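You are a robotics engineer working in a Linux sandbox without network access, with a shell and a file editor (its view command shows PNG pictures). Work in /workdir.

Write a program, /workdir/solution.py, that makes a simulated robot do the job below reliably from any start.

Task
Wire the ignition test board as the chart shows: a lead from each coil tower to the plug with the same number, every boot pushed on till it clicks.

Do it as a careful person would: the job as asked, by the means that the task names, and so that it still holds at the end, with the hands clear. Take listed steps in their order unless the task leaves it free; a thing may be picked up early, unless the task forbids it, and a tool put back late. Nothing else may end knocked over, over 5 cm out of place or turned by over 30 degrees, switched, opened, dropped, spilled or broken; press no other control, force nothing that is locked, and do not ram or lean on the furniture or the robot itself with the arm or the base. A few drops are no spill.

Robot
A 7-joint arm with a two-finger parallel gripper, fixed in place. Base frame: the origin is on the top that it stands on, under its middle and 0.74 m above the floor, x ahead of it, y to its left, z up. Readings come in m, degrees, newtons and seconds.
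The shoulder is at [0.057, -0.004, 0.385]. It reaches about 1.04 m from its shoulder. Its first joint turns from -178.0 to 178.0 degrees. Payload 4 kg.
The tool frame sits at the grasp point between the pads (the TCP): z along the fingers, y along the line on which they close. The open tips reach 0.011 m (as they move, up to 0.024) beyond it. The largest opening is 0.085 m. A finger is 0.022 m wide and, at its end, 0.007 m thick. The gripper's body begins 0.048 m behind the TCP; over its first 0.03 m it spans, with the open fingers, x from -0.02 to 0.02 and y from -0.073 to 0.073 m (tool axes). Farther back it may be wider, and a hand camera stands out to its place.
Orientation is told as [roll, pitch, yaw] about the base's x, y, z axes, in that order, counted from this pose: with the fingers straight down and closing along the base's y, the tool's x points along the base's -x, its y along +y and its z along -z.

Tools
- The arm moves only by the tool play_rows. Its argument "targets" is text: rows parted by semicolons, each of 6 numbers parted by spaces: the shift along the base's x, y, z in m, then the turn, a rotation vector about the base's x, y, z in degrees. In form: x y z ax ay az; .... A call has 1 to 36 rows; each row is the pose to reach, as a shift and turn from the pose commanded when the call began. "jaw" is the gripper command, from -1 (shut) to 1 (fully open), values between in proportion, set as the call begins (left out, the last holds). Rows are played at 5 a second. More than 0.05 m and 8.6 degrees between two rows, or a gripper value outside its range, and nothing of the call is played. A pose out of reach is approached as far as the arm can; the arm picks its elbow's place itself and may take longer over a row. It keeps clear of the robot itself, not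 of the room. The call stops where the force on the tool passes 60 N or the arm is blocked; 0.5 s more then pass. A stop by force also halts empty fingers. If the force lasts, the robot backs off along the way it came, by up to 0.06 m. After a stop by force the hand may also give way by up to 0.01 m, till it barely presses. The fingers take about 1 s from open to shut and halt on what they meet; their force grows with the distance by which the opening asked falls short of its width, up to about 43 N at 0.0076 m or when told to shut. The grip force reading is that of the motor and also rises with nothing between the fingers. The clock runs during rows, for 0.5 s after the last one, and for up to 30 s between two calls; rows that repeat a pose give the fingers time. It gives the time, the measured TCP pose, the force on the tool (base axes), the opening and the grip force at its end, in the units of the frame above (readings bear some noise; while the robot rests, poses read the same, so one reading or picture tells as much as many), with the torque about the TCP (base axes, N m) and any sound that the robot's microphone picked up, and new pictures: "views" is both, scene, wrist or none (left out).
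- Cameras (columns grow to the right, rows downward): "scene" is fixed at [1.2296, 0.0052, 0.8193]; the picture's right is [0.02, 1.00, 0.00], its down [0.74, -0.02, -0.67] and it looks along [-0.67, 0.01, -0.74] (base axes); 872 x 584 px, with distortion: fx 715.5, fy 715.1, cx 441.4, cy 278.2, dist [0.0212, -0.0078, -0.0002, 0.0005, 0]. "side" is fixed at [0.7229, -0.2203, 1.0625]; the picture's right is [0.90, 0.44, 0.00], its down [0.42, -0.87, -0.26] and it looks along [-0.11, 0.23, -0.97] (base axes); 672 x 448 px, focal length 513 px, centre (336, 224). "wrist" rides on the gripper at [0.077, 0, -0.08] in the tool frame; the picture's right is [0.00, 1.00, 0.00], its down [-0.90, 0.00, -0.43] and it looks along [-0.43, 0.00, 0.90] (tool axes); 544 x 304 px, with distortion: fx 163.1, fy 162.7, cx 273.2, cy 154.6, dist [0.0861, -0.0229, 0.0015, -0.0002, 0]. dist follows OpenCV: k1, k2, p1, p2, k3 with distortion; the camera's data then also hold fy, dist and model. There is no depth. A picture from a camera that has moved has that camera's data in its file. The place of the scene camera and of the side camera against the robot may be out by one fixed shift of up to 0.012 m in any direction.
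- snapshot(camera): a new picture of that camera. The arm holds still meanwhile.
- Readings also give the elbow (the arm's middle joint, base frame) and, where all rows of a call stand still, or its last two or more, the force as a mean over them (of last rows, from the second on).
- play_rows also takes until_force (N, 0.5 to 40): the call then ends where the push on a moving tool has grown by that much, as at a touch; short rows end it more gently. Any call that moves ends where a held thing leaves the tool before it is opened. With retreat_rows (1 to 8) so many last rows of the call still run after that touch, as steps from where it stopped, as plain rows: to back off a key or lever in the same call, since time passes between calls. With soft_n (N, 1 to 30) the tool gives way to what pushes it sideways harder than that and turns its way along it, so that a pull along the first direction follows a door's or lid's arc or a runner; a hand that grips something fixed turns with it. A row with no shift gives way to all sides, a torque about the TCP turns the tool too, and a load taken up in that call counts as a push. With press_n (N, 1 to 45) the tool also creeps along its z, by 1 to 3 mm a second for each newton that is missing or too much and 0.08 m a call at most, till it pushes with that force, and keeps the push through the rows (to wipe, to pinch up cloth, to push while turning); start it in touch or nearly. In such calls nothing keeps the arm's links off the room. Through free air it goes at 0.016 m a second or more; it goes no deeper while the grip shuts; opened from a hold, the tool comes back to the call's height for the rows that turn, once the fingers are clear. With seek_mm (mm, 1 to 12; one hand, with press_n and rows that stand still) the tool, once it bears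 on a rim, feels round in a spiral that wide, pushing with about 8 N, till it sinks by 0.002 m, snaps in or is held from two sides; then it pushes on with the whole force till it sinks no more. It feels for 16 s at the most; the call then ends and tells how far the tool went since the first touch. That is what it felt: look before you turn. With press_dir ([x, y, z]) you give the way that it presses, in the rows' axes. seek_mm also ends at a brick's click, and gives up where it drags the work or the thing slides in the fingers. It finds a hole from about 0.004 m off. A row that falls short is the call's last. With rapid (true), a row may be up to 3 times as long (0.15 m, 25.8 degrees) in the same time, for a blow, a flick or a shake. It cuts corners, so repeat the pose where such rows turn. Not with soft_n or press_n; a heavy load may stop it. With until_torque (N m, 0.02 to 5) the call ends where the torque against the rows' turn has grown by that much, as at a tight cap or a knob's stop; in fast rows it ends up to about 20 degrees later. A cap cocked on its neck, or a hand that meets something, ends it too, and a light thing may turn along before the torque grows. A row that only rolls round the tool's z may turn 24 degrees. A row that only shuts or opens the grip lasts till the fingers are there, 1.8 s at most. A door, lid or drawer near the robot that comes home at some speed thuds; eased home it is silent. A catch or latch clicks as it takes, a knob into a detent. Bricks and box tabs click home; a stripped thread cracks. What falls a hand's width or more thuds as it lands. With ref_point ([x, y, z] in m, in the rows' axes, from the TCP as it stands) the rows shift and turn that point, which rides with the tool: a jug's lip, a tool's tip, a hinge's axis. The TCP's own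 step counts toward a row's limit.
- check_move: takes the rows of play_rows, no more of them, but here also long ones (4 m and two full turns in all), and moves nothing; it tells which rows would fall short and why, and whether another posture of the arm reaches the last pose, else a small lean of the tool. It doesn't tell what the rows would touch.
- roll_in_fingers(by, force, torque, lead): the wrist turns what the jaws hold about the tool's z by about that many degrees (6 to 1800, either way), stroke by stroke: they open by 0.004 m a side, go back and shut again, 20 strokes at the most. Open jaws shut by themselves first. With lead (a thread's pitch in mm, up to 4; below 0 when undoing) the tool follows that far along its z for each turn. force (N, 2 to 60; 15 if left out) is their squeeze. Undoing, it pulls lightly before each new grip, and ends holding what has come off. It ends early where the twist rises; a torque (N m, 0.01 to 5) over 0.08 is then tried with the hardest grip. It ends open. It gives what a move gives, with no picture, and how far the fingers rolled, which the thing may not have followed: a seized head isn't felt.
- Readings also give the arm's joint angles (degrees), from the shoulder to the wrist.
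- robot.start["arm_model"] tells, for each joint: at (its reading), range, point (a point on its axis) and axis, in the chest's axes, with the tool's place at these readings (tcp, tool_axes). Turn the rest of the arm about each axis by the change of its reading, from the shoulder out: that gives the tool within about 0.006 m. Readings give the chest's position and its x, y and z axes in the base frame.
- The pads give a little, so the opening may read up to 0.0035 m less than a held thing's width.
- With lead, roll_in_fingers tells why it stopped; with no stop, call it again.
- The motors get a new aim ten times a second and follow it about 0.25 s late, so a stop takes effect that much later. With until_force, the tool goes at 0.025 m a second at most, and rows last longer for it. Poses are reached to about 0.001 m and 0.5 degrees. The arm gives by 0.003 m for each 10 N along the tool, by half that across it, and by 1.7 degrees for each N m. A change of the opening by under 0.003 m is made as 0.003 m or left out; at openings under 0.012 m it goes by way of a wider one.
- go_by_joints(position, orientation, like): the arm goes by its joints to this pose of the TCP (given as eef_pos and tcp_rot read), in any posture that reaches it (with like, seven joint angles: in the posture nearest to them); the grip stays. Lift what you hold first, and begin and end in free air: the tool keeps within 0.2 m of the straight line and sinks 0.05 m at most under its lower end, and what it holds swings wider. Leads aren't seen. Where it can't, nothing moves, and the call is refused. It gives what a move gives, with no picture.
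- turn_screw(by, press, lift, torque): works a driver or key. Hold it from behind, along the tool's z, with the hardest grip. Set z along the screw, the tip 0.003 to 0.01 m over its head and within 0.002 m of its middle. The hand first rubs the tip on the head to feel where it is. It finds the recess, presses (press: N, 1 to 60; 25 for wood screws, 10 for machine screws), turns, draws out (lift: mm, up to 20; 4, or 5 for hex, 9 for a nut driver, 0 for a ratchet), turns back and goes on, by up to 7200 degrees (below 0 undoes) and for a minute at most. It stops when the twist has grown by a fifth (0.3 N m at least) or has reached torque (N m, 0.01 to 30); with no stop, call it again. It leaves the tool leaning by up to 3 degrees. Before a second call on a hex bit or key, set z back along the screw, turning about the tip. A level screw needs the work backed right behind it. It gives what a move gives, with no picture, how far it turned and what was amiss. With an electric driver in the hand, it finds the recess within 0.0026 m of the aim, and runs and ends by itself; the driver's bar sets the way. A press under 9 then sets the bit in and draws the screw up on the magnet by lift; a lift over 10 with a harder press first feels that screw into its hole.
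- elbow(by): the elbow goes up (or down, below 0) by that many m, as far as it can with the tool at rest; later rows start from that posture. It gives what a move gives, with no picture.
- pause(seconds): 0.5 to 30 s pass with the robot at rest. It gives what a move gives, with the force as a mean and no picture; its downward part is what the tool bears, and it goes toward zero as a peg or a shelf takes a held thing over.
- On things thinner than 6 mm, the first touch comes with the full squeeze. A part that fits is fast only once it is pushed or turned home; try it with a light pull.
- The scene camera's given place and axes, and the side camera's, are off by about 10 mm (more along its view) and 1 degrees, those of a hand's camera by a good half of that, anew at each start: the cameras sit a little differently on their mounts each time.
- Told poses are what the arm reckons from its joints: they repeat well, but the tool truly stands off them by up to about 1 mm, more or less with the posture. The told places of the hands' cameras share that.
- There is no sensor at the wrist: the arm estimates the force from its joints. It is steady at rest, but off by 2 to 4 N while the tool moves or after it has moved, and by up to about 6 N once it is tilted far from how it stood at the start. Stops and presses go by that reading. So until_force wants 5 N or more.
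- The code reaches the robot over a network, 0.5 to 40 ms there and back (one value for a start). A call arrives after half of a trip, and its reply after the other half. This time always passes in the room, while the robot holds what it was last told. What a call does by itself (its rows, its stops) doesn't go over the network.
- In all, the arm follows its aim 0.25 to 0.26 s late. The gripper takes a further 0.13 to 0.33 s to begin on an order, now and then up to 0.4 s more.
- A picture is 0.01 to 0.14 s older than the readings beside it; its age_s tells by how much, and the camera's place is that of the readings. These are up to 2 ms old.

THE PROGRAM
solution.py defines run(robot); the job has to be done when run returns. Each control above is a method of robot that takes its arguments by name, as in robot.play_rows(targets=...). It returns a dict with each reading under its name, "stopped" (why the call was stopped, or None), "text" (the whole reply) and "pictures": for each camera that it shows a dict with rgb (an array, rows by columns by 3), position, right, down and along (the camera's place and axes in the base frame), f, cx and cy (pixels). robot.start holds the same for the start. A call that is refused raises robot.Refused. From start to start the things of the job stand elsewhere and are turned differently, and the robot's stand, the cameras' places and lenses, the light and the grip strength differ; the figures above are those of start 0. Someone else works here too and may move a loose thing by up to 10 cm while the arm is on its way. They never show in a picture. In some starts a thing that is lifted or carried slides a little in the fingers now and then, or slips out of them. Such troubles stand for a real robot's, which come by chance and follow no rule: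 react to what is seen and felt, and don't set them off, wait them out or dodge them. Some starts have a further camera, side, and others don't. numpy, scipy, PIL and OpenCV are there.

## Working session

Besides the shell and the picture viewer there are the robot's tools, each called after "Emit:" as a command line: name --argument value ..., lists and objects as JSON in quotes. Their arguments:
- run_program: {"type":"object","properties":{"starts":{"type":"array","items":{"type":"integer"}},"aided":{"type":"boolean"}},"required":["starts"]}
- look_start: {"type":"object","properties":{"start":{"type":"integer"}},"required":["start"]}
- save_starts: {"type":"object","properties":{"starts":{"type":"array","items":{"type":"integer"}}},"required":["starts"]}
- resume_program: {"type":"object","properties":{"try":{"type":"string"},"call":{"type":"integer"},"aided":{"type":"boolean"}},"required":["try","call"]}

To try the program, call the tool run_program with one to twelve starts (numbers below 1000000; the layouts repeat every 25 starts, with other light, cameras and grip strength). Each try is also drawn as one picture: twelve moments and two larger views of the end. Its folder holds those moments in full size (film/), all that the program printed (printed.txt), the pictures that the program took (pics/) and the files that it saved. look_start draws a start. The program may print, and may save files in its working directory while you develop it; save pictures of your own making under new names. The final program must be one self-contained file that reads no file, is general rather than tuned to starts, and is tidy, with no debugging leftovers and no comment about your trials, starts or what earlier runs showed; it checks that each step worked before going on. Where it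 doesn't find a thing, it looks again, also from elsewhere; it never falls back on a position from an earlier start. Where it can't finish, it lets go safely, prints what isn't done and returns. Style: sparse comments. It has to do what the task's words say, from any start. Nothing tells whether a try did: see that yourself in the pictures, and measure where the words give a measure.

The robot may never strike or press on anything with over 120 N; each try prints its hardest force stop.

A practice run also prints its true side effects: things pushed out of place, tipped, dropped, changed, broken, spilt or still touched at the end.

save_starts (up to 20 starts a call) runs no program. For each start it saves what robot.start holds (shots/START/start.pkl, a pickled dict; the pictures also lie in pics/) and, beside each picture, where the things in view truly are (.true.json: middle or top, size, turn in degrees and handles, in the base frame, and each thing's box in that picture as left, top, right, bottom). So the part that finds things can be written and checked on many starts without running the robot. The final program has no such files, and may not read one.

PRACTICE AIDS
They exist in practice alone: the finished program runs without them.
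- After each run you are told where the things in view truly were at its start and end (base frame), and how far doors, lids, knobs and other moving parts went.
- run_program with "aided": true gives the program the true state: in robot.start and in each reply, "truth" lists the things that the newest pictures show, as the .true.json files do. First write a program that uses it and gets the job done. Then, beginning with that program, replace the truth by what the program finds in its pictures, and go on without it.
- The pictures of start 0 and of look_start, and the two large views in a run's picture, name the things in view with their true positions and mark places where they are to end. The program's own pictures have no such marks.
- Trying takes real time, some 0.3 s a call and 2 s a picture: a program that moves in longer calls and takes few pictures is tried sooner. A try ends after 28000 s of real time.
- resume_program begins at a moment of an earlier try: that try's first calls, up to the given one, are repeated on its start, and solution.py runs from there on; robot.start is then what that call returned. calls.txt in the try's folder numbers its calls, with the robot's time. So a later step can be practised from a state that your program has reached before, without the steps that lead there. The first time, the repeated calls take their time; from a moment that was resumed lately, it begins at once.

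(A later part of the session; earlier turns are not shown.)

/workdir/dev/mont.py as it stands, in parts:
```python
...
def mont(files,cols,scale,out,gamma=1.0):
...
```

```bash
cd /workdir && ls -la . src dev runs && wc -l src/*.py
```

```text
.:
total 76
drwxr-xr-x  9 agent agent  4096 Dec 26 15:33 .
drwxr-xr-x 22 root  root   4096 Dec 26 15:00 ..
-rwxr-xr-x  1 agent agent   225 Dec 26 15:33 build.sh
drwxr-xr-x  2 agent agent  4096 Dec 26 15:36 dev
drwxr-xr-x  2 agent agent  4096 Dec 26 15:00 pics
drwxr-xr-x 10 agent agent  4096 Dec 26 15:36 runs
drwxr-xr-x 22 agent agent  4096 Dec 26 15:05 shots
-rw-r--r--  1 agent agent 32454 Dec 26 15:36 solution.py
drwxr-xr-x  2 agent agent  4096 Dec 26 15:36 src
drwxr-xr-x  3 agent agent  4096 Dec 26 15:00 start0
drwxr-xr-x  2 agent agent  4096 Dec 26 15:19 view

dev:
total 56
drwxr-xr-x 2 agent agent 4096 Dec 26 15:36 .
drwxr-xr-x 9 agent agent 4096 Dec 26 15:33 ..
-rw-r--r-- 1 agent agent 2970 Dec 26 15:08 base0.py
-rw-r--r-- 1 agent agent 1494 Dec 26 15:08 e1.py
-rw-r--r-- 1 agent agent 2136 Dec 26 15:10 e2.py
-rw-r--r-- 1 agent agent 2049 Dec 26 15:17 e3.py
-rw-r--r-- 1 agent agent  824 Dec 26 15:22 e4.py
-rw-r--r-- 1 agent agent 1650 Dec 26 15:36 e5.py
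-rw-r--r-- 1 agent agent 3903 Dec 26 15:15 fitgeo.py
-rw-r--r-- 1 agent agent 2180 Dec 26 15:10 kin0.py
-rw-r--r-- 1 agent agent  249 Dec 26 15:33 load.py
-rw-r--r-- 1 agent agent  883 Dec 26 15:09 mont.py
-rw-r--r-- 1 agent agent 2362 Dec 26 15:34 rough.pkl
-rw-r--r-- 1 agent agent 1815 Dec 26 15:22 x0.py

runs:
total 40
drwxr-xr-x 10 agent agent 4096 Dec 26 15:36 .
drwxr-xr-x  9 agent agent 4096 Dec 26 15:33 ..
drwxr-xr-x  4 agent agent 4096 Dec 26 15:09 002_start8
drwxr-xr-x  4 agent agent 4096 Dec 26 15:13 003_start8
drwxr-xr-x  4 agent agent 4096 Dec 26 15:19 004_start8
drwxr-xr-x  4 agent agent 4096 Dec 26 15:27 005_start8
drwxr-xr-x  4 agent agent 4096 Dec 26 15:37 006_start0
drwxr-xr-x  4 agent agent 4096 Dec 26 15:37 006_start1
drwxr-xr-x  4 agent agent 4096 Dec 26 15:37 006_start12
drwxr-xr-x  4 agent agent 4096 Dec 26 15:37 006_start5

src:
total 48
drwxr-xr-x 2 agent agent  4096 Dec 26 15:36 .
drwxr-xr-x 9 agent agent  4096 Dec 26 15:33 ..
-rw-r--r-- 1 agent agent  5060 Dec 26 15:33 1_geom.py
-rw-r--r-- 1 agent agent 10795 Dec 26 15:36 2_arm.py
-rw-r--r-- 1 agent agent  8697 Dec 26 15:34 3_board.py
-rw-r--r-- 1 agent agent  6244 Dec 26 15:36 4_world.py
  140 src/1_geom.py
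  214 src/2_arm.py
  174 src/3_board.py
  139 src/4_world.py
  667 total
```

```bash
cd /workdir && cat src/1_geom.py src/2_arm.py
```

```text
"""Wires the ignition test board: grey boots on the coil towers, black boots on the plugs."""
import itertools

import cv2
import numpy as np
from scipy import ndimage
from scipy.optimize import least_squares, minimize
from scipy.spatial import cKDTree
from scipy.spatial.transform import Rotation

UP = np.array([0.0, 0.0, 1.0])
TOOL_DOWN = np.diag([-1.0, 1.0, -1.0])

# Board frame: origin on the bench under the coil's middle, x along the rail, y toward the chart.
TOWERS = np.array([[x, y, 0.078] for y in (0.0285, -0.0285) for x in (-0.03, 0.03)])
PLUGS = np.array([[x, -0.1186, 0.079] for x in (-0.105, -0.035, 0.035, 0.105)])
BRASS = np.vstack([TOWERS, [0.1241, -0.002, 0.0235]])
PLATE = (-0.17, 0.17, -0.167, 0.073, 0.007)
RAIL = (-0.1336, 0.1336, -0.152, -0.1025, 0.03)
COIL = (-0.073, 0.073, -0.052, 0.052, 0.05)
COIL_EARS = (-0.087, 0.087, -0.014, 0.014, 0.042)
BLOCK = (0.104, 0.144, -0.0215, 0.018, 0.0195)
STRAP = (0.118, 0.13, -0.1025, -0.0215, 0.01)
CHART_HALF_WIDTH, CHART_DEPTH, CHART_HEIGHT, CHART_LEAN = 0.21, 0.193, 0.265, np.radians(27)


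class Unfinished(Exception):
    """The job cannot be carried on."""


def unit(v):
    v = np.asarray(v, float)
    return v / np.maximum(np.linalg.norm(v, axis=-1, keepdims=True), 1e-12)


def dot(a, b):
    return np.sum(a * b, axis=-1)


def norm(v):
    return np.linalg.norm(v, axis=-1)


def turn(rotvec):
    rotvec = np.asarray(rotvec, float)
    return Rotation.from_rotvec(rotvec.reshape(-1, 3)).as_matrix().reshape(rotvec.shape + (3,))


def rotvec_of(R):
    return Rotation.from_matrix(R.reshape(-1, 3, 3)).as_rotvec().reshape(R.shape[:-1])


def transposed(R):
    return np.swapaxes(R, -1, -2)


def apply(R, v):
    return (R @ np.asarray(v, float)[..., None])[..., 0]


def frame(z, x):
    z, x = np.broadcast_arrays(unit(z), x)
    x = unit(x - z * dot(z, x)[..., None])
    return np.stack([x, np.cross(z, x), z], axis=-1)


def heading(angle):
    angle = np.asarray(angle, float)
    return np.stack([np.cos(angle), np.sin(angle), np.zeros_like(angle)], axis=-1)


def grid(*axes):
    return np.stack(np.meshgrid(*axes, indexing="ij"), axis=-1).reshape(-1, len(axes))


def sample(image, uv):
    """Bilinear values of an image at any array of pixel positions."""
    flat = np.asarray(uv, np.float32).reshape(-1, 2)
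    padded = np.pad(flat, ((0, -len(flat) % 1024 or 1024), (0, 0))).reshape(-1, 1024, 2)
    out = cv2.remap(image, padded, None, cv2.INTER_LINEAR, borderMode=cv2.BORDER_REPLICATE)
    return out.reshape((-1,) + image.shape[2:])[:len(flat)].reshape(uv.shape[:-1] + image.shape[2:])


class Place:
    """A frame on the bench top."""

    def __init__(self, x, y, yaw):
        self.pose = np.array([x, y, yaw], float)
        self.origin = np.array([x, y, 0.0])
        self.yaw = yaw
        self.R = turn(UP * yaw)

    def to_base(self, points):
        return np.asarray(points, float) @ self.R.T + self.origin

    def to_local(self, points):
        return (np.asarray(points, float) - self.origin) @ self.R


class View:
    """A picture with its camera, optionally corrected for the camera's mounting error."""

    def __init__(self, picture, error=np.zeros(6)):
        self.picture = picture
        self.rgb = picture["rgb"]
        told = frame(picture["along"], np.asarray(picture["right"], float))
        self.position = picture["position"] + told @ error[:3]
        self.R = told @ turn(error[3:])
        self.focal = np.array([picture["f"], picture.get("fy", picture["f"])])
        self.centre = np.array([picture["cx"], picture["cy"]])
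        self.dist = np.asarray(picture.get("dist", np.zeros(5)), float)
        self.size = np.array(self.rgb.shape[1::-1])

    def project(self, points):
        """Pixel positions, and whether each lies in the picture."""
        local = (points - self.position) @ self.R
        depth = np.maximum(local[..., 2], 1e-3)
        x, y = local[..., 0] / depth, local[..., 1] / depth
        r2 = x * x + y * y
        ahead = (local[..., 2] > 0.02) & (r2 < 3.2)
        r2 = np.minimum(r2, 3.2)
        k1, k2, p1, p2, k3 = self.dist
        gain = 1 + r2 * (k1 + r2 * (k2 + r2 * k3))
        u = x * gain + 2 * p1 * x * y + p2 * (r2 + 2 * x * x)
        v = y * gain + 2 * p2 * x * y + p1 * (r2 + 2 * y * y)
        uv = np.clip(np.stack([u, v], axis=-1) * self.focal + self.centre, -5000, 5000)
        return uv, ahead & np.all((uv > 1) & (uv < self.size - 2), axis=-1)

    def rays(self, uv):
        K = np.array([[self.focal[0], 0, self.centre[0]], [0, self.focal[1], self.centre[1]], [0, 0, 1]])
        flat = np.asarray(uv, float).reshape(-1, 1, 2)
        xy = cv2.undistortPointsIter(flat, K, self.dist, None, None, (3, 30, 1e-6)).reshape(-1, 2)
        return np.column_stack([xy, np.ones(len(xy))]) @ self.R.T

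    def on_level(self, uv, z):
        rays = self.rays(uv)
        return self.position + rays * (z - self.position[2]) / np.minimum(rays[:, 2:], -1e-3)

    def log_colour(self, blur):
        return np.log(cv2.GaussianBlur(self.rgb.astype(np.float32), (0, 0), blur) + 10)
CAMERA_AT = np.array([0.077, 0.0, -0.08])
CAMERA_AXES = np.column_stack([[0, 1, 0], unit([-0.9028, 0, -0.43]), unit([-0.43, 0, 0.9028])])
PAD_HALF_WIDTH = 0.011
FULL_OPENING = 0.085


def tip_reach(opening):
    return np.sqrt(0.0575 ** 2 - (opening / 2 - 0.0057) ** 2) - 0.033


def hand_spheres(opening):
    """Spheres (x, y, z, radius) in the tool frame that cover the hand and wrist."""
    side, tip = opening / 2, tip_reach(opening)
    joint = tip - 0.0445
    crank = np.array([0.058 + 0.1 * side, -0.062 - 0.5 * side])
    knuckle = np.array([side + 0.025, joint - 0.007])
    finger = [(x, side + 0.0035, tip - back, 0.0042) for x in (-0.008, 0.008) for back in (0.003, 0.012, 0.022, 0.032)]
    finger += [(0, side + 0.0035, tip - 0.003, 0.0042), (0, *(crank + knuckle) / 2, 0.012), (0, *crank, 0.013),
               (0, 0.04, -0.08, 0.016)]
    for x in (-1, 1):
        finger += [(0.01 * x, side + 0.011, joint, 0.01), (0.005 * x, *knuckle, 0.01),
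                   (0.012 * x, 0.7 * side + 0.01, 0.7 * joint - 0.023, 0.009)]
    finger = np.array(finger)
    body = [(0, y, -0.066, 0.02) for y in (-0.018, 0, 0.018)]
    body += [(0, 0, -0.103, 0.04), (0, 0, -0.135, 0.042), (-0.041, 0, -0.087, 0.025), (-0.041, 0, -0.11, 0.025),
             (0.08, 0, -0.088, 0.022), (0.055, 0, -0.108, 0.014), (0.058, 0.023, -0.155, 0.027),
             (0.058, -0.023, -0.155, 0.027)]
    body += [(0, 0, z, 0.048) for z in (-0.175, -0.22, -0.265, -0.309)]
    return np.vstack([finger, finger * [1, -1, 1, 1], body])


def spheres_at(spheres, position, R):
    return spheres[:, :3] @ transposed(R) + position[..., None, :]


def zyz(R):
    return np.stack([np.arctan2(R[..., 1, 2], R[..., 0, 2]), np.arccos(np.clip(R[..., 2, 2], -1, 1)),
                     np.arctan2(R[..., 2, 1], -R[..., 2, 0])], axis=-1)


def wrapped(angle):
    return (angle + np.pi) % (2 * np.pi) - np.pi


class Kinematics:
    LINK_RADIUS = 0.05

    def __init__(self, start):
        model = start["arm_model"]
        axes, origin = np.array(start["chest axes"]).T, np.array(start["chest position"])
        self.at = np.radians(model["at"])
        self.low, self.high = np.radians(model["range"]).T
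        self.points = np.array(model["point"]) @ axes.T + origin
        self.axes = unit(np.array(model["axis"]) @ axes.T)
        self.tcp = axes @ model["tcp"] + origin
        self.tool = frame(axes @ model["tool_axes"][2], axes @ model["tool_axes"][0])
        self.cross = np.array([np.cross(np.eye(3), axis) for axis in self.axes])
        tcp, self.tool_at_zero, points, _ = self.forward(np.zeros(7))
        self.shoulder = np.r_[points[0, :2], points[1, 2]]
        self.upper, self.lower, self.hand = np.diff([points[1, 2], points[3, 2], points[5, 2], tcp[2]])

    def forward(self, q):
        """Tool position and axes, and each joint's point and axis."""
        angle = (q - self.at)[..., None, None]
        steps = np.eye(3) + np.sin(angle) * self.cross + (1 - np.cos(angle)) * (self.cross @ self.cross)
        R, shift = np.broadcast_to(np.eye(3), q.shape[:-1] + (3, 3)), 0
        points, axes = [], []
        for i in range(7):
            points.append(R @ self.points[i] + shift)
            axes.append(R @ self.axes[i])
            R = R @ steps[..., i, :, :]
            shift = points[-1] - R @ self.points[i]
        return R @ self.tcp + shift, R @ self.tool, np.stack(points, -2), np.stack(axes, -2)

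    def follow(self, q, position, R, rounds=3):
        """The postures nearest to q that reach the poses, and what is left of the error."""
        for step in range(rounds + 1):
            tcp, tool, points, axes = self.forward(q)
            error = np.concatenate([position - tcp, 0.3 * rotvec_of(R @ transposed(tool))], -1)
            if step == rounds:
                return q, norm(error)
            J = np.concatenate([np.cross(axes, tcp[..., None, :] - points), 0.3 * axes], -1)
            J_inverse = J @ np.linalg.inv(transposed(J) @ J + 1e-4 * np.eye(6))
            inward = 0.15 * (np.maximum(self.low + 0.2 - q, 0) - np.maximum(q - self.high + 0.2, 0))
            change = inward + apply(J_inverse, error - apply(transposed(J), inward))
            change /= np.maximum(1, np.abs(change).max(-1, keepdims=True) / 0.25)
            q = np.clip(q + change, self.low + 0.02, self.high - 0.02)

    def postures(self, position, R):
        """Postures for each pose over a range of elbow places, with their strain; infinite where out of reach."""
        swing = np.radians([0, -12, 12, -25, 25, -40, 40, -55, 55])
        reach = position - self.hand * R[..., 2] - self.shoulder
        length = norm(reach)
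        a, b = self.upper, self.lower
        bend = np.arccos(np.clip((length ** 2 - a * a - b * b) / (2 * a * b), -1, 1))
        lean = np.arccos(reach[..., 2] / length) - np.arctan2(b * np.sin(bend), a + b * np.cos(bend))
        sideways = np.array([0.0, 1.0, 0.0])
        upper = turn(np.arctan2(reach[..., 1], reach[..., 0])[..., None] * UP) @ turn(lean[..., None] * sideways)
        upper = turn(swing[:, None] * unit(reach)[..., None, :]) @ upper[..., None, :, :]
        lower = upper @ turn(bend[..., None] * sideways)[..., None, :, :]
        shoulder = zyz(upper)
        wrist = zyz(transposed(lower) @ (R @ self.tool_at_zero.T)[..., None, :, :])
        bends = np.broadcast_to(bend[..., None, None], shoulder.shape[:-1] + (1,))

        def other(angles):
            return wrapped(angles * [1, -1, 1] + [np.pi, 0, np.pi])

        shoulder = np.where(np.abs(shoulder[..., 2:]) > 2.0, other(shoulder), shoulder) * [1, 1, -1]
        q = np.concatenate([np.concatenate([shoulder, bends, w * [-1, 1, -1]], -1) for w in (wrist, other(wrist))], -2)
        return q, self.strain(q) + 0.4 * np.tile(swing, 2) ** 2

    def strain(self, q):
        """Grows toward the joint limits and the stretched arm."""
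        room = np.minimum(q - self.low, self.high - q)
        room[..., 3] = np.minimum(q[..., 3] - 0.2, room[..., 3])
        cost = (np.maximum(0.45 - room, 0) ** 2).sum(-1) * 6 + 0.1 * q[..., 2] ** 2 + 0.03 * q[..., 4] ** 2
        return np.where(room.min(-1) > 0.06, cost, np.inf)

    def link_points(self, q):
        points = self.forward(q)[2]
        share = np.array([0.0, 0.2, 0.4, 0.6, 0.8])[:, None]
        elbow = points[..., 3:4, :]
        return np.concatenate([elbow + share * (points[..., 5:6, :] - elbow),
                               elbow + share[1:3] * (points[..., 1:2, :] - elbow)], -2)


def straight(poses, step=0.03, angle=6.0):
    """Positions and axes in even steps through the given poses, without the first."""
    positions, axes = [], []
    for (p0, R0), (p1, R1) in zip(poses, poses[1:]):
        rotvec = rotvec_of(R1 @ R0.T)
        count = int(max(1, np.ceil(norm(p1 - p0) / step), np.ceil(np.degrees(norm(rotvec)) / angle)))
        share = np.arange(1, count + 1)[:, None] / count
        positions.append(p0 + share * (p1 - p0))
        axes.append(turn(share * rotvec) @ R0)
    return np.concatenate(positions), np.concatenate(axes)


class Arm:
    """Moves the robot and keeps track of the commanded pose."""

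    def __init__(self, robot):
        self.robot = robot
        self.kin = Kinematics(robot.start)
        self.clicks = 0
        self.note(robot.start)
        self.aim = self.position, self.R

    def note(self, reply):
        self.position = np.array(reply["eef_pos"])
        self.R = Rotation.from_euler("xyz", reply["tcp_rot"], degrees=True).as_matrix() @ TOOL_DOWN
        self.q = np.radians(reply["joint angles"])
        self.force = np.array(reply["contact_force"])
        self.opening = reply["grip_width"]
        heard = " ".join(line for line in reply["text"].splitlines() if line.startswith("heard"))
        self.clicks += "snap" in heard or "click" in heard

    def play(self, positions, axes, **options):
        """Plays the poses as rows; False where the arm was stopped or fell short."""
        for first in range(0, len(positions), 36):
            p, R = positions[first:first + 36], axes[first:first + 36]
            rows = np.hstack([p - self.aim[0], np.degrees(rotvec_of(R @ self.aim[1].T))])
            reply = self.robot.play_rows(targets=";".join(" ".join(f"{v:.5f}" for v in row) for row in rows), **options)
            self.note(reply)
            short = "out of reach" in reply["text"]
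            if reply["stopped"] or short or "press_n" in options or "left the" in reply["text"]:
                self.aim = self.position, self.R
                if reply["stopped"] or short:
                    return False
            else:
                self.aim = p[-1], R[-1]
        return True

    def move(self, position, R=None, step=0.03, angle=6.0, **options):
        return self.play(*straight([self.aim, (position, self.aim[1] if R is None else R)], step, angle), **options)

    def wait(self, rows, **options):
        return self.play(np.tile(self.aim[0], (rows, 1)), np.tile(self.aim[1], (rows, 1, 1)), **options)

    def set_opening(self, opening):
        self.wait(6, jaw=float(2 * opening / FULL_OPENING - 1))

    def by_joints(self, q):
        position, R = self.kin.forward(q)[:2]
        angles = Rotation.from_matrix(R @ TOOL_DOWN).as_euler("xyz", degrees=True)
        try:
            reply = self.robot.go_by_joints(position=position.tolist(), orientation=angles.tolist(),
                                            like=np.degrees(q).tolist())
        except self.robot.Refused:
            return False
        self.note(reply)
        self.aim = (self.position, self.R) if reply["stopped"] else (position, R)
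        return not reply["stopped"]

    def to_posture(self, q):
        """Goes straight through joint space: by rows where the arm will stay on that line, else by its joints."""
        line = np.linspace(self.q, q, 200)
        positions, axes = self.kin.forward(line)[:2]
        effort = np.maximum(norm(np.diff(positions, axis=0)) / 0.04,
                            np.degrees(norm(rotvec_of(axes[1:] @ transposed(axes[:-1])))) / 7)
        effort = np.r_[0, np.cumsum(effort)]
        marks = np.searchsorted(effort, np.linspace(0, effort[-1], int(effort[-1]) + 2)[1:] - 1e-9)
        tracked, by_rows = self.q, True
        for i in marks:
            tracked, error = self.kin.follow(tracked, positions[i], axes[i])
            by_rows &= error < 0.003 and np.abs(tracked - line[i]).max() < 0.5
        if by_rows:
            self.play(*straight([self.aim] + list(zip(positions[marks], axes[marks])), 0.048, 8.4))
            if np.abs(self.q - q).max() < 0.5 and norm(self.position - positions[-1]) < 0.005:
                return True
        return self.by_joints(q)

    def snapshot(self, camera):
        return self.robot.snapshot(camera=camera)["pictures"][camera]
```

```bash
cd /workdir && cat src/3_board.py src/4_world.py dev/e5.py dev/load.py
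```

```text
def board_pattern():
    """Points on the board's top faces and the bench around it, with their rough colours."""
    parts = [((-0.2, 0.2, -0.19, 0.09, 0.0), (175, 165, 140)), (PLATE, (55, 80, 105)), (STRAP, (175, 95, 55)),
             (BLOCK, (175, 95, 55)), (RAIL, (160, 160, 160)), (COIL, (45, 45, 45))]
    xy = grid(np.arange(-0.196, 0.2, 0.008), np.arange(-0.188, 0.09, 0.008))
    z, colour = np.zeros(len(xy)), np.zeros((len(xy), 3))
    for (x0, x1, y0, y1, top), rgb in parts:
        inside = (xy[:, 0] > x0) & (xy[:, 0] < x1) & (xy[:, 1] > y0) & (xy[:, 1] < y1)
        z[inside], colour[inside] = top, rgb
    return np.column_stack([xy, z]), np.log(colour + 10)


def chart_pattern():
    """Points on the chart's face, from the middle of its foot, with their rough colours."""
    parts = [((-0.19, 0.135, 0.262, 0.288), 110), ((-0.162, 0.169, 0.045, 0.083), 140),
             ((-0.164, 0.171, 0.019, 0.032), 135), ((0.095, 0.175, 0.16, 0.22), 145),
             ((-0.082, 0.084, 0.133, 0.245), 55)]
    xv = grid(np.arange(-0.2, 0.201, 0.008), np.arange(0.006, 0.295, 0.008))
    shade = np.full(len(xv), 190.0)
    for (x0, x1, v0, v1), grey in parts:
        shade[(xv[:, 0] > x0) & (xv[:, 0] < x1) & (xv[:, 1] > v0) & (xv[:, 1] < v1)] = grey
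    for x in (-0.126, -0.042, 0.042, 0.126):
        shade[norm(xv - [x, 0.066]) < 0.01] = 60
    points = np.column_stack([xv[:, 0], xv[:, 1] * np.sin(CHART_LEAN), xv[:, 1] * np.cos(CHART_LEAN)])
    return points, np.log(np.tile(shade[:, None], 3) + 10)


def likeness(view, image, points, colours):
    """Correlation of the expected with the seen colours, for one set of points or a stack of sets."""
    uv, seen = view.project(points)
    weight = seen[..., None].astype(np.float32)
    count = np.maximum(weight.sum(-2, keepdims=True), 1)

    def centred(values):
        values = values - 0.6 * values.mean(-1, keepdims=True)
        return (values - (values * weight).sum(-2, keepdims=True) / count) * weight

    a, b = centred(sample(image, uv)), centred(colours)
    match = (a * b).sum((-1, -2)) / np.sqrt((a * a).sum((-1, -2)) * (b * b).sum((-1, -2)) + 1e-9)
    return match * np.sqrt(seen.mean(-1))


def placed(poses, points):
    return points @ transposed(turn(poses[:, 2:] * UP)) + (poses * [1, 1, 0])[:, None]


def polish(score, start, steps):
    steps = np.asarray(steps, float)
    simplex = np.vstack([np.zeros(len(steps)), np.eye(len(steps))])
    best = minimize(lambda x: -score(start + x * steps), simplex[0], method="Nelder-Mead",
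                    options={"initial_simplex": simplex, "xatol": 0.03, "fatol": 1e-4})
    return start + best.x * steps, -best.fun


def best_place(views, pattern, poses):
    """The pose on the bench, out of the given ones and then refined, at which a pattern fits the pictures best."""
    points, colours = pattern
    coarse = [v.log_colour(0.005 * v.focal[0] + 1) for v in views]
    fine = [v.log_colour(1.5) for v in views]

    def score(poses, images, every):
        where = placed(poses, points[::every])
        return np.mean([likeness(v, i, where, colours[::every]) for v, i in zip(views, images)], axis=0)

    scores = np.concatenate([score(part, coarse, 5) for part in np.array_split(poses, len(poses) // 500 + 1)])
    fits = [polish(lambda p: score(p[None], fine, 1)[0], poses[i], (0.01, 0.01, 0.05))
            for i in np.argsort(-scores)[:4]]
    pose, quality = max(fits, key=lambda fit: fit[1])
    return Place(*pose), quality


def find_board(view):
    """The board's rough place in one picture, searched about the copper-coloured patches."""
    red, green, blue = cv2.split(view.log_colour(1.5))
    copper = cv2.GaussianBlur(red - green + 0.3 * (green - blue), (0, 0), 0.004 * view.focal[0])
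    rows, columns = np.nonzero(copper == cv2.dilate(copper, np.ones((15, 15))))
    spots = view.on_level(np.column_stack([columns, rows]), BLOCK[4])
    order = [i for i in np.argsort(-copper[rows, columns]) if norm(spots[i]) < 1.0][:12]
    if not order:
        return None
    yaws = np.radians(np.arange(0, 360, 4))
    middles = (spots[order][:, None] - apply(turn(yaws[:, None] * UP), BRASS[4])).reshape(-1, 3)
    board, quality = best_place([view], board_pattern(), np.column_stack([middles[:, :2], np.tile(yaws, len(order))]))
    return board if quality > 0.3 else None


def find_chart(views, board):
    near = grid(np.arange(-0.24, 0.25, 0.02), np.arange(0.04, 0.33, 0.02), np.radians(np.arange(-40, 41, 8)))
    poses = np.column_stack([board.to_base(near * [1, 1, 0])[:, :2], near[:, 2] + board.yaw])
    return best_place(views, chart_pattern(), poses)


def brass_spots(view):
    red, green, blue = cv2.split(view.log_colour(0.6))
    yellow = np.minimum(red, green + 0.3) - blue - 2 * np.maximum(red - green - 0.4, 0)
    yellow *= np.exp(0.5 * (green - 5))
    smooth = cv2.GaussianBlur(yellow, (0, 0), 1.3)
    contrast = smooth - cv2.medianBlur(cv2.GaussianBlur(yellow, (0, 0), 5), 5)
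    peaks = (contrast == cv2.dilate(contrast, np.ones((11, 11)))) & (contrast > 0.08)
    peaks[:8] = peaks[-8:] = peaks[:, :8] = peaks[:, -8:] = False
    offsets = np.arange(-7, 8)
    spots = []
    for row, column in zip(*np.nonzero(peaks)):
        patch = yellow[row - 7:row + 8, column - 7:column + 8]
        floor = np.median(patch)
        rise = smooth[row, column] - floor
        weight = np.clip(patch - floor - 0.4 * rise, 0, 0.35 * rise)
        total = weight.sum()
        if total > 0 and weight[1:-1, 1:-1].sum() > 0.95 * total:
            spots.append([column + weight.sum(0) @ offsets / total, row + weight.sum(1) @ offsets / total])
    return np.array(spots).reshape(-1, 2)


def calibrate(pictures, board):
    """Solves the hand camera's mounting error and the board's place together, from the brass tips."""
    points, colours = board_pattern()
    images = [View(p).log_colour(2.0) for p in pictures]
    spread = np.array([0.006, 0.006, 0.012, 0.012, 0.012, 0.012])

    def score(x):
        where = Place(*x[3:]).to_base(points[::2])
        error = np.r_[x[:3], 0, 0, 0]
        return np.mean([likeness(View(p, error), i, where, colours[::2]) for p, i in zip(pictures, images)])

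    x, _ = polish(score, np.r_[0, 0, 0, board.pose], (0.006, 0.006, 0.01, 0.01, 0.01, 0.03))
    x = np.r_[x[:3], 0, 0, 0, x[3:]]
    spots = [brass_spots(View(p)) for p in pictures]

    def expected(x):
        where = Place(*x[6:]).to_base(BRASS)
        return np.array([View(p, x[:6]).project(where)[0] for p in pictures])

    for reach in (12, 5, 2):
        uv = expected(x)
        seen = np.full_like(uv, np.inf)
        for i, found in enumerate(spots):
            if len(found):
                seen[i] = found[norm(uv[i][:, None] - found).argmin(1)]
        used = norm(seen - uv) < reach
        if used.sum() < 15 or used[:, 4].sum() < 2:
            return None
        fit = least_squares(lambda x: np.r_[(expected(x) - seen)[used].ravel() / 0.3, x[:6] / spread], x,
                            loss="soft_l1", x_scale=0.01)
        x = fit.x
    return (x[:6], Place(*x[6:])) if np.median(np.abs(fit.fun)) < 1.5 else None


DIGITS = {1: [[(-4, 6), (0, 9), (0, -9)], [(-5, -9), (5, -9)]],
          2: [[(-5, 5), (-3, 8), (0, 9), (4, 7), (4, 3), (-5, -7), (-5, -9), (5, -9)]],
          3: [[(-5, 6), (0, 9), (4, 7), (4, 3), (-1, 0), (5, -3), (4, -7), (0, -9), (-5, -6)]],
          4: [[(3, -9), (3, 9), (-6, -4), (7, -4)]]}


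def read_numbers(views, middles, light):
    """The numbers 1 to 4 that are printed at four places on the board, and the margin of that reading."""
    size = 0.00095 if light else 0.0008
    templates = {}
    for digit, strokes in DIGITS.items():
        canvas = np.zeros((52, 40), np.uint8)
        cv2.polylines(canvas, [np.int32(np.array(s) * [2, -2] + [20, 26]) for s in strokes], False, 255, 6)
        templates[digit] = cv2.GaussianBlur(canvas.astype(np.float32), (0, 0), 2.5)
    down, right = np.mgrid[-32:32, -26:26] * size / 2
    patch = np.stack([right, -down, 0 * down], axis=-1)
    scores = np.zeros((4, 5))
    for view, board in views:
        grey = view.log_colour(0.3).mean(2) * (1 if light else -1)
        for i, middle in enumerate(middles):
            uv, seen = view.project(board.to_base(middle + patch))
            if seen.all():
                for digit, template in templates.items():
                    match = cv2.matchTemplate(sample(grey, uv), template, cv2.TM_CCOEFF_NORMED).max()
                    scores[i, digit] += max(match, 0) ** 3
    ranked = sorted(itertools.permutations(DIGITS), key=lambda order: -scores[range(4), order].sum())
    return ranked[0], scores[range(4), ranked[0]].sum() - scores[range(4), ranked[1]].sum()
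def box_distance(points, box, bottom=-1.0):
    x0, x1, y0, y1, top = box
    low, high = np.array([x0, y0, bottom]), np.array([x1, y1, top])
    out = np.maximum(low - points, points - high)
    return norm(np.maximum(out, 0)) + np.minimum(out.max(-1), 0)


def post_distance(points, centre, radius, top):
    aside = np.hypot(points[..., 0] - centre[0], points[..., 1] - centre[1]) - radius
    above = points[..., 2] - top
    return np.hypot(np.maximum(aside, 0), np.maximum(above, 0)) + np.minimum(np.maximum(aside, above), 0)


def segment_distance(points, a, b):
    share = np.clip(dot(points - a, b - a) / dot(b - a, b - a), 0, 1)
    return norm(points - a - share[..., None] * (b - a))


class World:
    """What the hand has to keep clear of."""

    def __init__(self, board):
        self.board = board
        self.chart = None
        self.boots = []
        self.cable = None

    def board_distance(self, points):
        local = self.board.to_local(points)
        distance = box_distance(local, PLATE[:4] + (0.08,))
        near = distance < 0.05
        p = local[near]
        parts = [box_distance(p, box) for box in (PLATE, RAIL, COIL, COIL_EARS, BLOCK)]
        nearest = np.column_stack([np.abs(np.abs(p[:, 0]) - 0.07), p[:, 1:]])
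        parts += [post_distance(nearest, (0.035, PLUGS[0, 1]), *size) for size in ((0.0095, 0.046), (0.0053, 0.079))]
        parts += [post_distance(np.abs(p), TOWERS[1], *size) for size in ((0.0115, 0.057), (0.007, 0.078))]
        distance[near] = np.min(parts, axis=0)
        return distance

    def room_distance(self, points):
        """Distance from the chart, the wall behind it and the robot's own stand."""
        if self.chart is None:
            chart = box_distance(self.board.to_local(points), (-0.36, 0.36, 0.1, 0.5, 0.28))
        else:
            p = self.chart.to_local(points)
            face = p[..., 2] * np.sin(CHART_LEAN) - p[..., 1] * np.cos(CHART_LEAN)
            box = box_distance(p, (-CHART_HALF_WIDTH, CHART_HALF_WIDTH, 0, CHART_DEPTH, CHART_HEIGHT))
            chart = np.maximum(face, box) - 0.006
        wall = 0.36 - self.board.to_local(points)[..., 1]
        return np.min([chart, wall, box_distance(points, (-0.1, 0.125, -0.125, 0.21, 0.105), 0.06),
                       post_distance(points, (0, 0), 0.1, 0.07), post_distance(points, (0.06, 0), 0.055, 0.45),
                       post_distance(points, (-0.055, 0.17), 0.04, 2.0)], axis=0)

    def gaps(self, points, radii, without=None):
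        """Least gap of each set of spheres to the bench, the hard things on it, the boots, and the cables."""
        bench = (points[..., 2] - radii).min(-1)
        hard = (np.minimum(self.board_distance(points), self.room_distance(points) - 0.004) - radii).min(-1)
        boots = np.full(bench.shape, 1.0)
        for boot in self.boots:
            if boot is not without:
                boots = np.minimum(boots, (boot.distance(points) - radii).min(-1))
        cable = np.full(bench.shape, 1.0)
        if self.cable is not None:
            cable = (self.cable.query(points, distance_upper_bound=0.09)[0] - radii).min(-1) - CABLE_RADIUS
        return bench, hard, boots, cable


CABLE_RADIUS = 0.0035


def free_gap(world, kin, q, opening):
    """Least gap between the whole arm and anything else, for each posture."""
    spheres = hand_spheres(opening)
    points = np.concatenate([spheres_at(spheres, *kin.forward(q)[:2]), kin.link_points(q)], -2)
    radii = np.r_[spheres[:, 3], np.full(points.shape[-2] - len(spheres), kin.LINK_RADIUS)]
    return np.min(world.gaps(points, radii), axis=0)


def route(world, arm, goal, margin=0.035):
    """Postures to go through in free air, the goal last; None where no way is found."""
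    kin = arm.kin

    def clear(a, b):
        line = np.linspace(a, b, int(np.abs(a - b).max() / 0.04) + 3)
        gap = free_gap(world, kin, line, arm.opening)
        gone = norm(line - a), norm(line - b)
        needed = np.minimum(gap[0] + 0.06 * gone[0], gap[-1] + 0.06 * gone[1]) - 0.004
        return np.all(gap >= np.minimum(needed, margin))

    def raised(q, height):
        position, R = kin.forward(q)[:2]
        tilt = np.cross(R[:, 2], -UP)
        return kin.follow(q, np.r_[position[:2], max(height, position[2])], turn(0.5 * tilt) @ R, 12)[0]

    ways = [[]]
    for height in (0.3, 0.38, 0.46):
        start, end = raised(arm.q, height), raised(goal, height)
        ways += [[raised((arm.q + goal) / 2, height)], [start], [end], [start, end],
                 [start, raised((start + end) / 2, height + 0.05), end]]
    random = np.random.default_rng(0)
    for _ in range(80):
        middle = np.clip((arm.q + goal) / 2 + random.normal(0, 0.5, 7), kin.low + 0.2, kin.high - 0.2)
        ways.append([[middle], [start, middle], [start, middle, end]][random.integers(3)])
    for way in ways:
        stops = [arm.q] + way + [goal]
        if all(clear(a, b) for a, b in zip(stops, stops[1:])):
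            return stops[1:]
    return None


def travel(world, arm, goal):
    for _ in range(2):
        stops = route(world, arm, goal)
        if stops is None:
            return False
        if all(arm.to_posture(q) for q in stops):
            return True
    return False


def viewing_posture(world, arm, eye, target, side=None, margin=0.04):
    """A posture that puts the hand camera near the eye point, facing the target; None where there is none."""
    along = unit(target - eye)
    rolls = np.radians(np.arange(0, 360, 20))
    axes = frame(along, heading(rolls) + 1e-3 * UP) @ CAMERA_AXES.T
    backs = np.array([0, 0.04, 0.08, -0.05, -0.1])
    positions = eye - axes @ CAMERA_AT - backs[:, None, None] * along
    axes = np.broadcast_to(axes, positions.shape + (3,))
    q, cost = arm.kin.postures(positions, axes)
    cost = cost + 8 * np.abs(backs)[:, None, None] + 0.35 * norm(q - arm.q)
    if side is not None:
        cost += 3 * (1 - dot(unit(axes[..., 0] * [1, 1, 0]), side))[..., None]
    order = np.argsort(cost, axis=None)[:150]
    q = q.reshape(-1, 7)[order[np.isfinite(cost.ravel()[order])]]
    if len(q):
        free = free_gap(world, arm.kin, q, arm.opening) > margin
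        if free.any():
            return q[free.argmax()]
    return None
def run(robot):
    import pickle, time
    arm = Arm(robot); t0=time.time()
    board = find_board(View(robot.start['pictures']['scene'])); world = World(board)
    arm.move(arm.aim[0]*[1,1,0]+0.37*UP, jaw=1.0)
    def look(eye, target, side=None):
        b=world.board
        q = viewing_posture(world, arm, b.to_base(eye), b.to_base(target), side)
        if q is None: print('no posture', eye); return None
        ok = travel(world, arm, q)
        print(eye, ok, np.degrees(q).round(), np.degrees(arm.q-q).round(), round(time.time()-t0))
        return arm.snapshot('wrist')
    out = np.arctan2(*(board.origin-arm.kin.shoulder)[1::-1])
    front = np.sign(np.cross(heading(out), -board.R[:,1])[2]); far=np.sign(heading(out)@board.R[:,0])
    P=[]
    for eye,target,ang in [((0.06*far,-0.06,0.33),(0.02,-0.03,0),-30), ((0.14*far,-0.06,0.27),(0.03,-0.03,0),10), ((0.04,-0.07,0.25),(0.04,-0.01,0),50),
                           ((0.03,-0.15,0.24),(0.03,0.0,0),90), ((-0.12*far,-0.11,0.26),(0.02,0,0),130)]:
        P.append(look(eye,target,heading(out+front*np.radians(ang))))
    res = calibrate([p for p in P if p], board); print(res and (res[0], res[1].pose, np.degrees(res[1].yaw)))
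    if res: world.board = res[1]
    S=[]
    for x,y,z,tx,ty in [(-.3,-.28,.36,-.3,-.08),(-.33,-.03,.40,-.36,-.1),(0,-.34,.38,0,-.02),(.3,-.3,.36,.34,-.08),(.36,-.04,.36,.42,-.1),(.5,-.15,.33,.46,-.08)]:
        S.append(look((x*far,y,z),(tx*far,ty,0),-board.R[:,1]))
    r=robot.snapshot(camera='scene')
    pickle.dump(dict(start=robot.start,P=P,S=S,scene=r['pictures']['scene'],rough=board.pose),open('log.pkl','wb'))
    print('real',time.time()-t0)
import glob, pickle, json, time, sys, os
for f in sorted(glob.glob('/workdir/src/*.py')): exec(compile(open(f).read(), f, 'exec'))
sys.path.insert(0,'/workdir/dev'); from mont import mont
np.set_printoptions(precision=3,suppress=True,linewidth=170)
```

```bash
cd /workdir && cat dev/mont.py && cat > /tmp/v.py <<'EOF'
exec(open('dev/load.py').read())
L=pickle.load(open('runs/006_start0/log.pkl','rb'))
ims=[p['rgb'] for p in L['P']+L['S'] if p]
mont(ims,3,1.0,'view/a.png')
print(len(ims))
EOF
python3 /tmp/v.py; cat shots/0/pics/*scene.true.json | head -c 3500
```

```text
import sys,cv2,numpy as np
def mont(files,cols,scale,out,gamma=1.0):
    ims=[cv2.imread(f) if isinstance(f,str) else f for f in files]
    h=max(i.shape[0] for i in ims); w=max(i.shape[1] for i in ims)
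    o=[]
    for f,i in zip(files,ims):
        s=min(h/i.shape[0],w/i.shape[1])*scale
        i=cv2.resize(i,None,fx=s,fy=s,interpolation=cv2.INTER_CUBIC if s>1 else cv2.INTER_AREA)
        c=np.zeros((int(h*scale)+2,int(w*scale)+2,3),'uint8'); c[:i.shape[0],:i.shape[1]]=i
        if gamma!=1: c=(255*(c/255.)**gamma).astype('uint8')
        if isinstance(f,str): cv2.putText(c,f.split('/')[-1][:-4],(3,14),0,0.45,(0,255,255),1)
        o.append(c)
    while len(o)%cols: o.append(o[0]*0)
    cv2.imwrite(out,np.vstack([np.hstack(o[i:i+cols]) for i in range(0,len(o),cols)]))
if __name__=='__main__': mont(sys.argv[3:],int(sys.argv[1]),float(sys.argv[2]),'/workdir/view/a.png')
10
{"time_s": 0.0, "things": [{"name": "ignition lead", "centre": [0.303, -0.158, 0.005], "corners": [[0.391, -0.154, 0.004], [0.206, -0.092, 0.011], [0.189, -0.15, 0.009], [0.37, -0.219, 0.004]], "top_z": 0.011, "box": [286, 155, 374, 240]}, {"name": "long plug boot", "centre": [0.155, -0.14, 0.009], "size": [0.019, 0.018, 0.075], "yaw": 74.0, "tilt": 90, "foot_top_z": [0.0, 0.018], "box": [338, 129, 359, 158]}, {"name": "short coil boot", "centre": [0.185, -0.086, 0.011], "size": [0.022, 0.021, 0.048], "yaw": 74.0, "tilt": 90, "foot_top_z": [0.0, 0.021], "box": [368, 141, 386, 163]}, {"name": "ignition lead", "centre": [0.5, -0.133, 0.005], "corners": [[0.587, -0.125, 0.004], [0.4, -0.068, 0.011], [0.387, -0.127, 0.009], [0.57, -0.19, 0.003]], "top_z": 0.011, "box": [289, 231, 383, 339]}, {"name": "long plug boot", "centre": [0.352, -0.119, 0.009], "size": [0.019, 0.018, 0.075], "yaw": 77.0, "tilt": 90, "foot_top_z": [0.0, 0.018], "box": [342, 199, 364, 234]}, {"name": "short coil boot", "centre": [0.379, -0.063, 0.011], "size": [0.022, 0.021, 0.048], "yaw": 77.0, "tilt": 90, "foot_top_z": [0.0, 0.021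], "box": [376, 212, 396, 239]}, {"name": "ignition lead", "centre": [0.738, 0.195, 0.005], "corners": [[0.681, 0.294, 0.011], [0.636, 0.254, 0.009], [0.772, 0.115, 0.004], [0.822, 0.16, 0.004]], "top_z": 0.011, "box": [516, 352, 649, 485]}, {"name": "long plug boot", "centre": [0.612, 0.28, 0.009], "size": [0.019, 0.018, 0.075], "yaw": 41.0, "tilt": 90, "foot_top_z": [0.0, 0.018], "box": [607, 320, 649, 357]}, {"name": "short coil boot", "centre": [0.666, 0.31, 0.011], "size": [0.022, 0.021, 0.048], "yaw": 42.0, "tilt": 90, "foot_top_z": [0.0, 0.021], "box": [643, 353, 674, 383]}, {"name": "ignition lead", "centre": [0.869, 0.303, 0.005], "corners": [[0.955, 0.283, 0.004], [0.794, 0.392, 0.011], [0.759, 0.343, 0.009], [0.916, 0.228, 0.004]], "top_z": 0.012, "box": [627, 430, 752, 587]}, {"name": "long plug boot", "centre": [0.73, 0.363, 0.009], "size": [0.019, 0.018, 0.075], "yaw": 55.0, "tilt": 90, "foot_top_z": [0.0, 0.018], "box": [695, 386, 727, 436]}, {"name": "short coil boot", "centre": [0.776, 0.405, 0.011], "size": [0.022, 0.021, 0.048], "yaw": 55.0, "tilt": 90, "foot_top_z": [0.0, 0.021], "box": [741, 422, 769, 460]}]}
```

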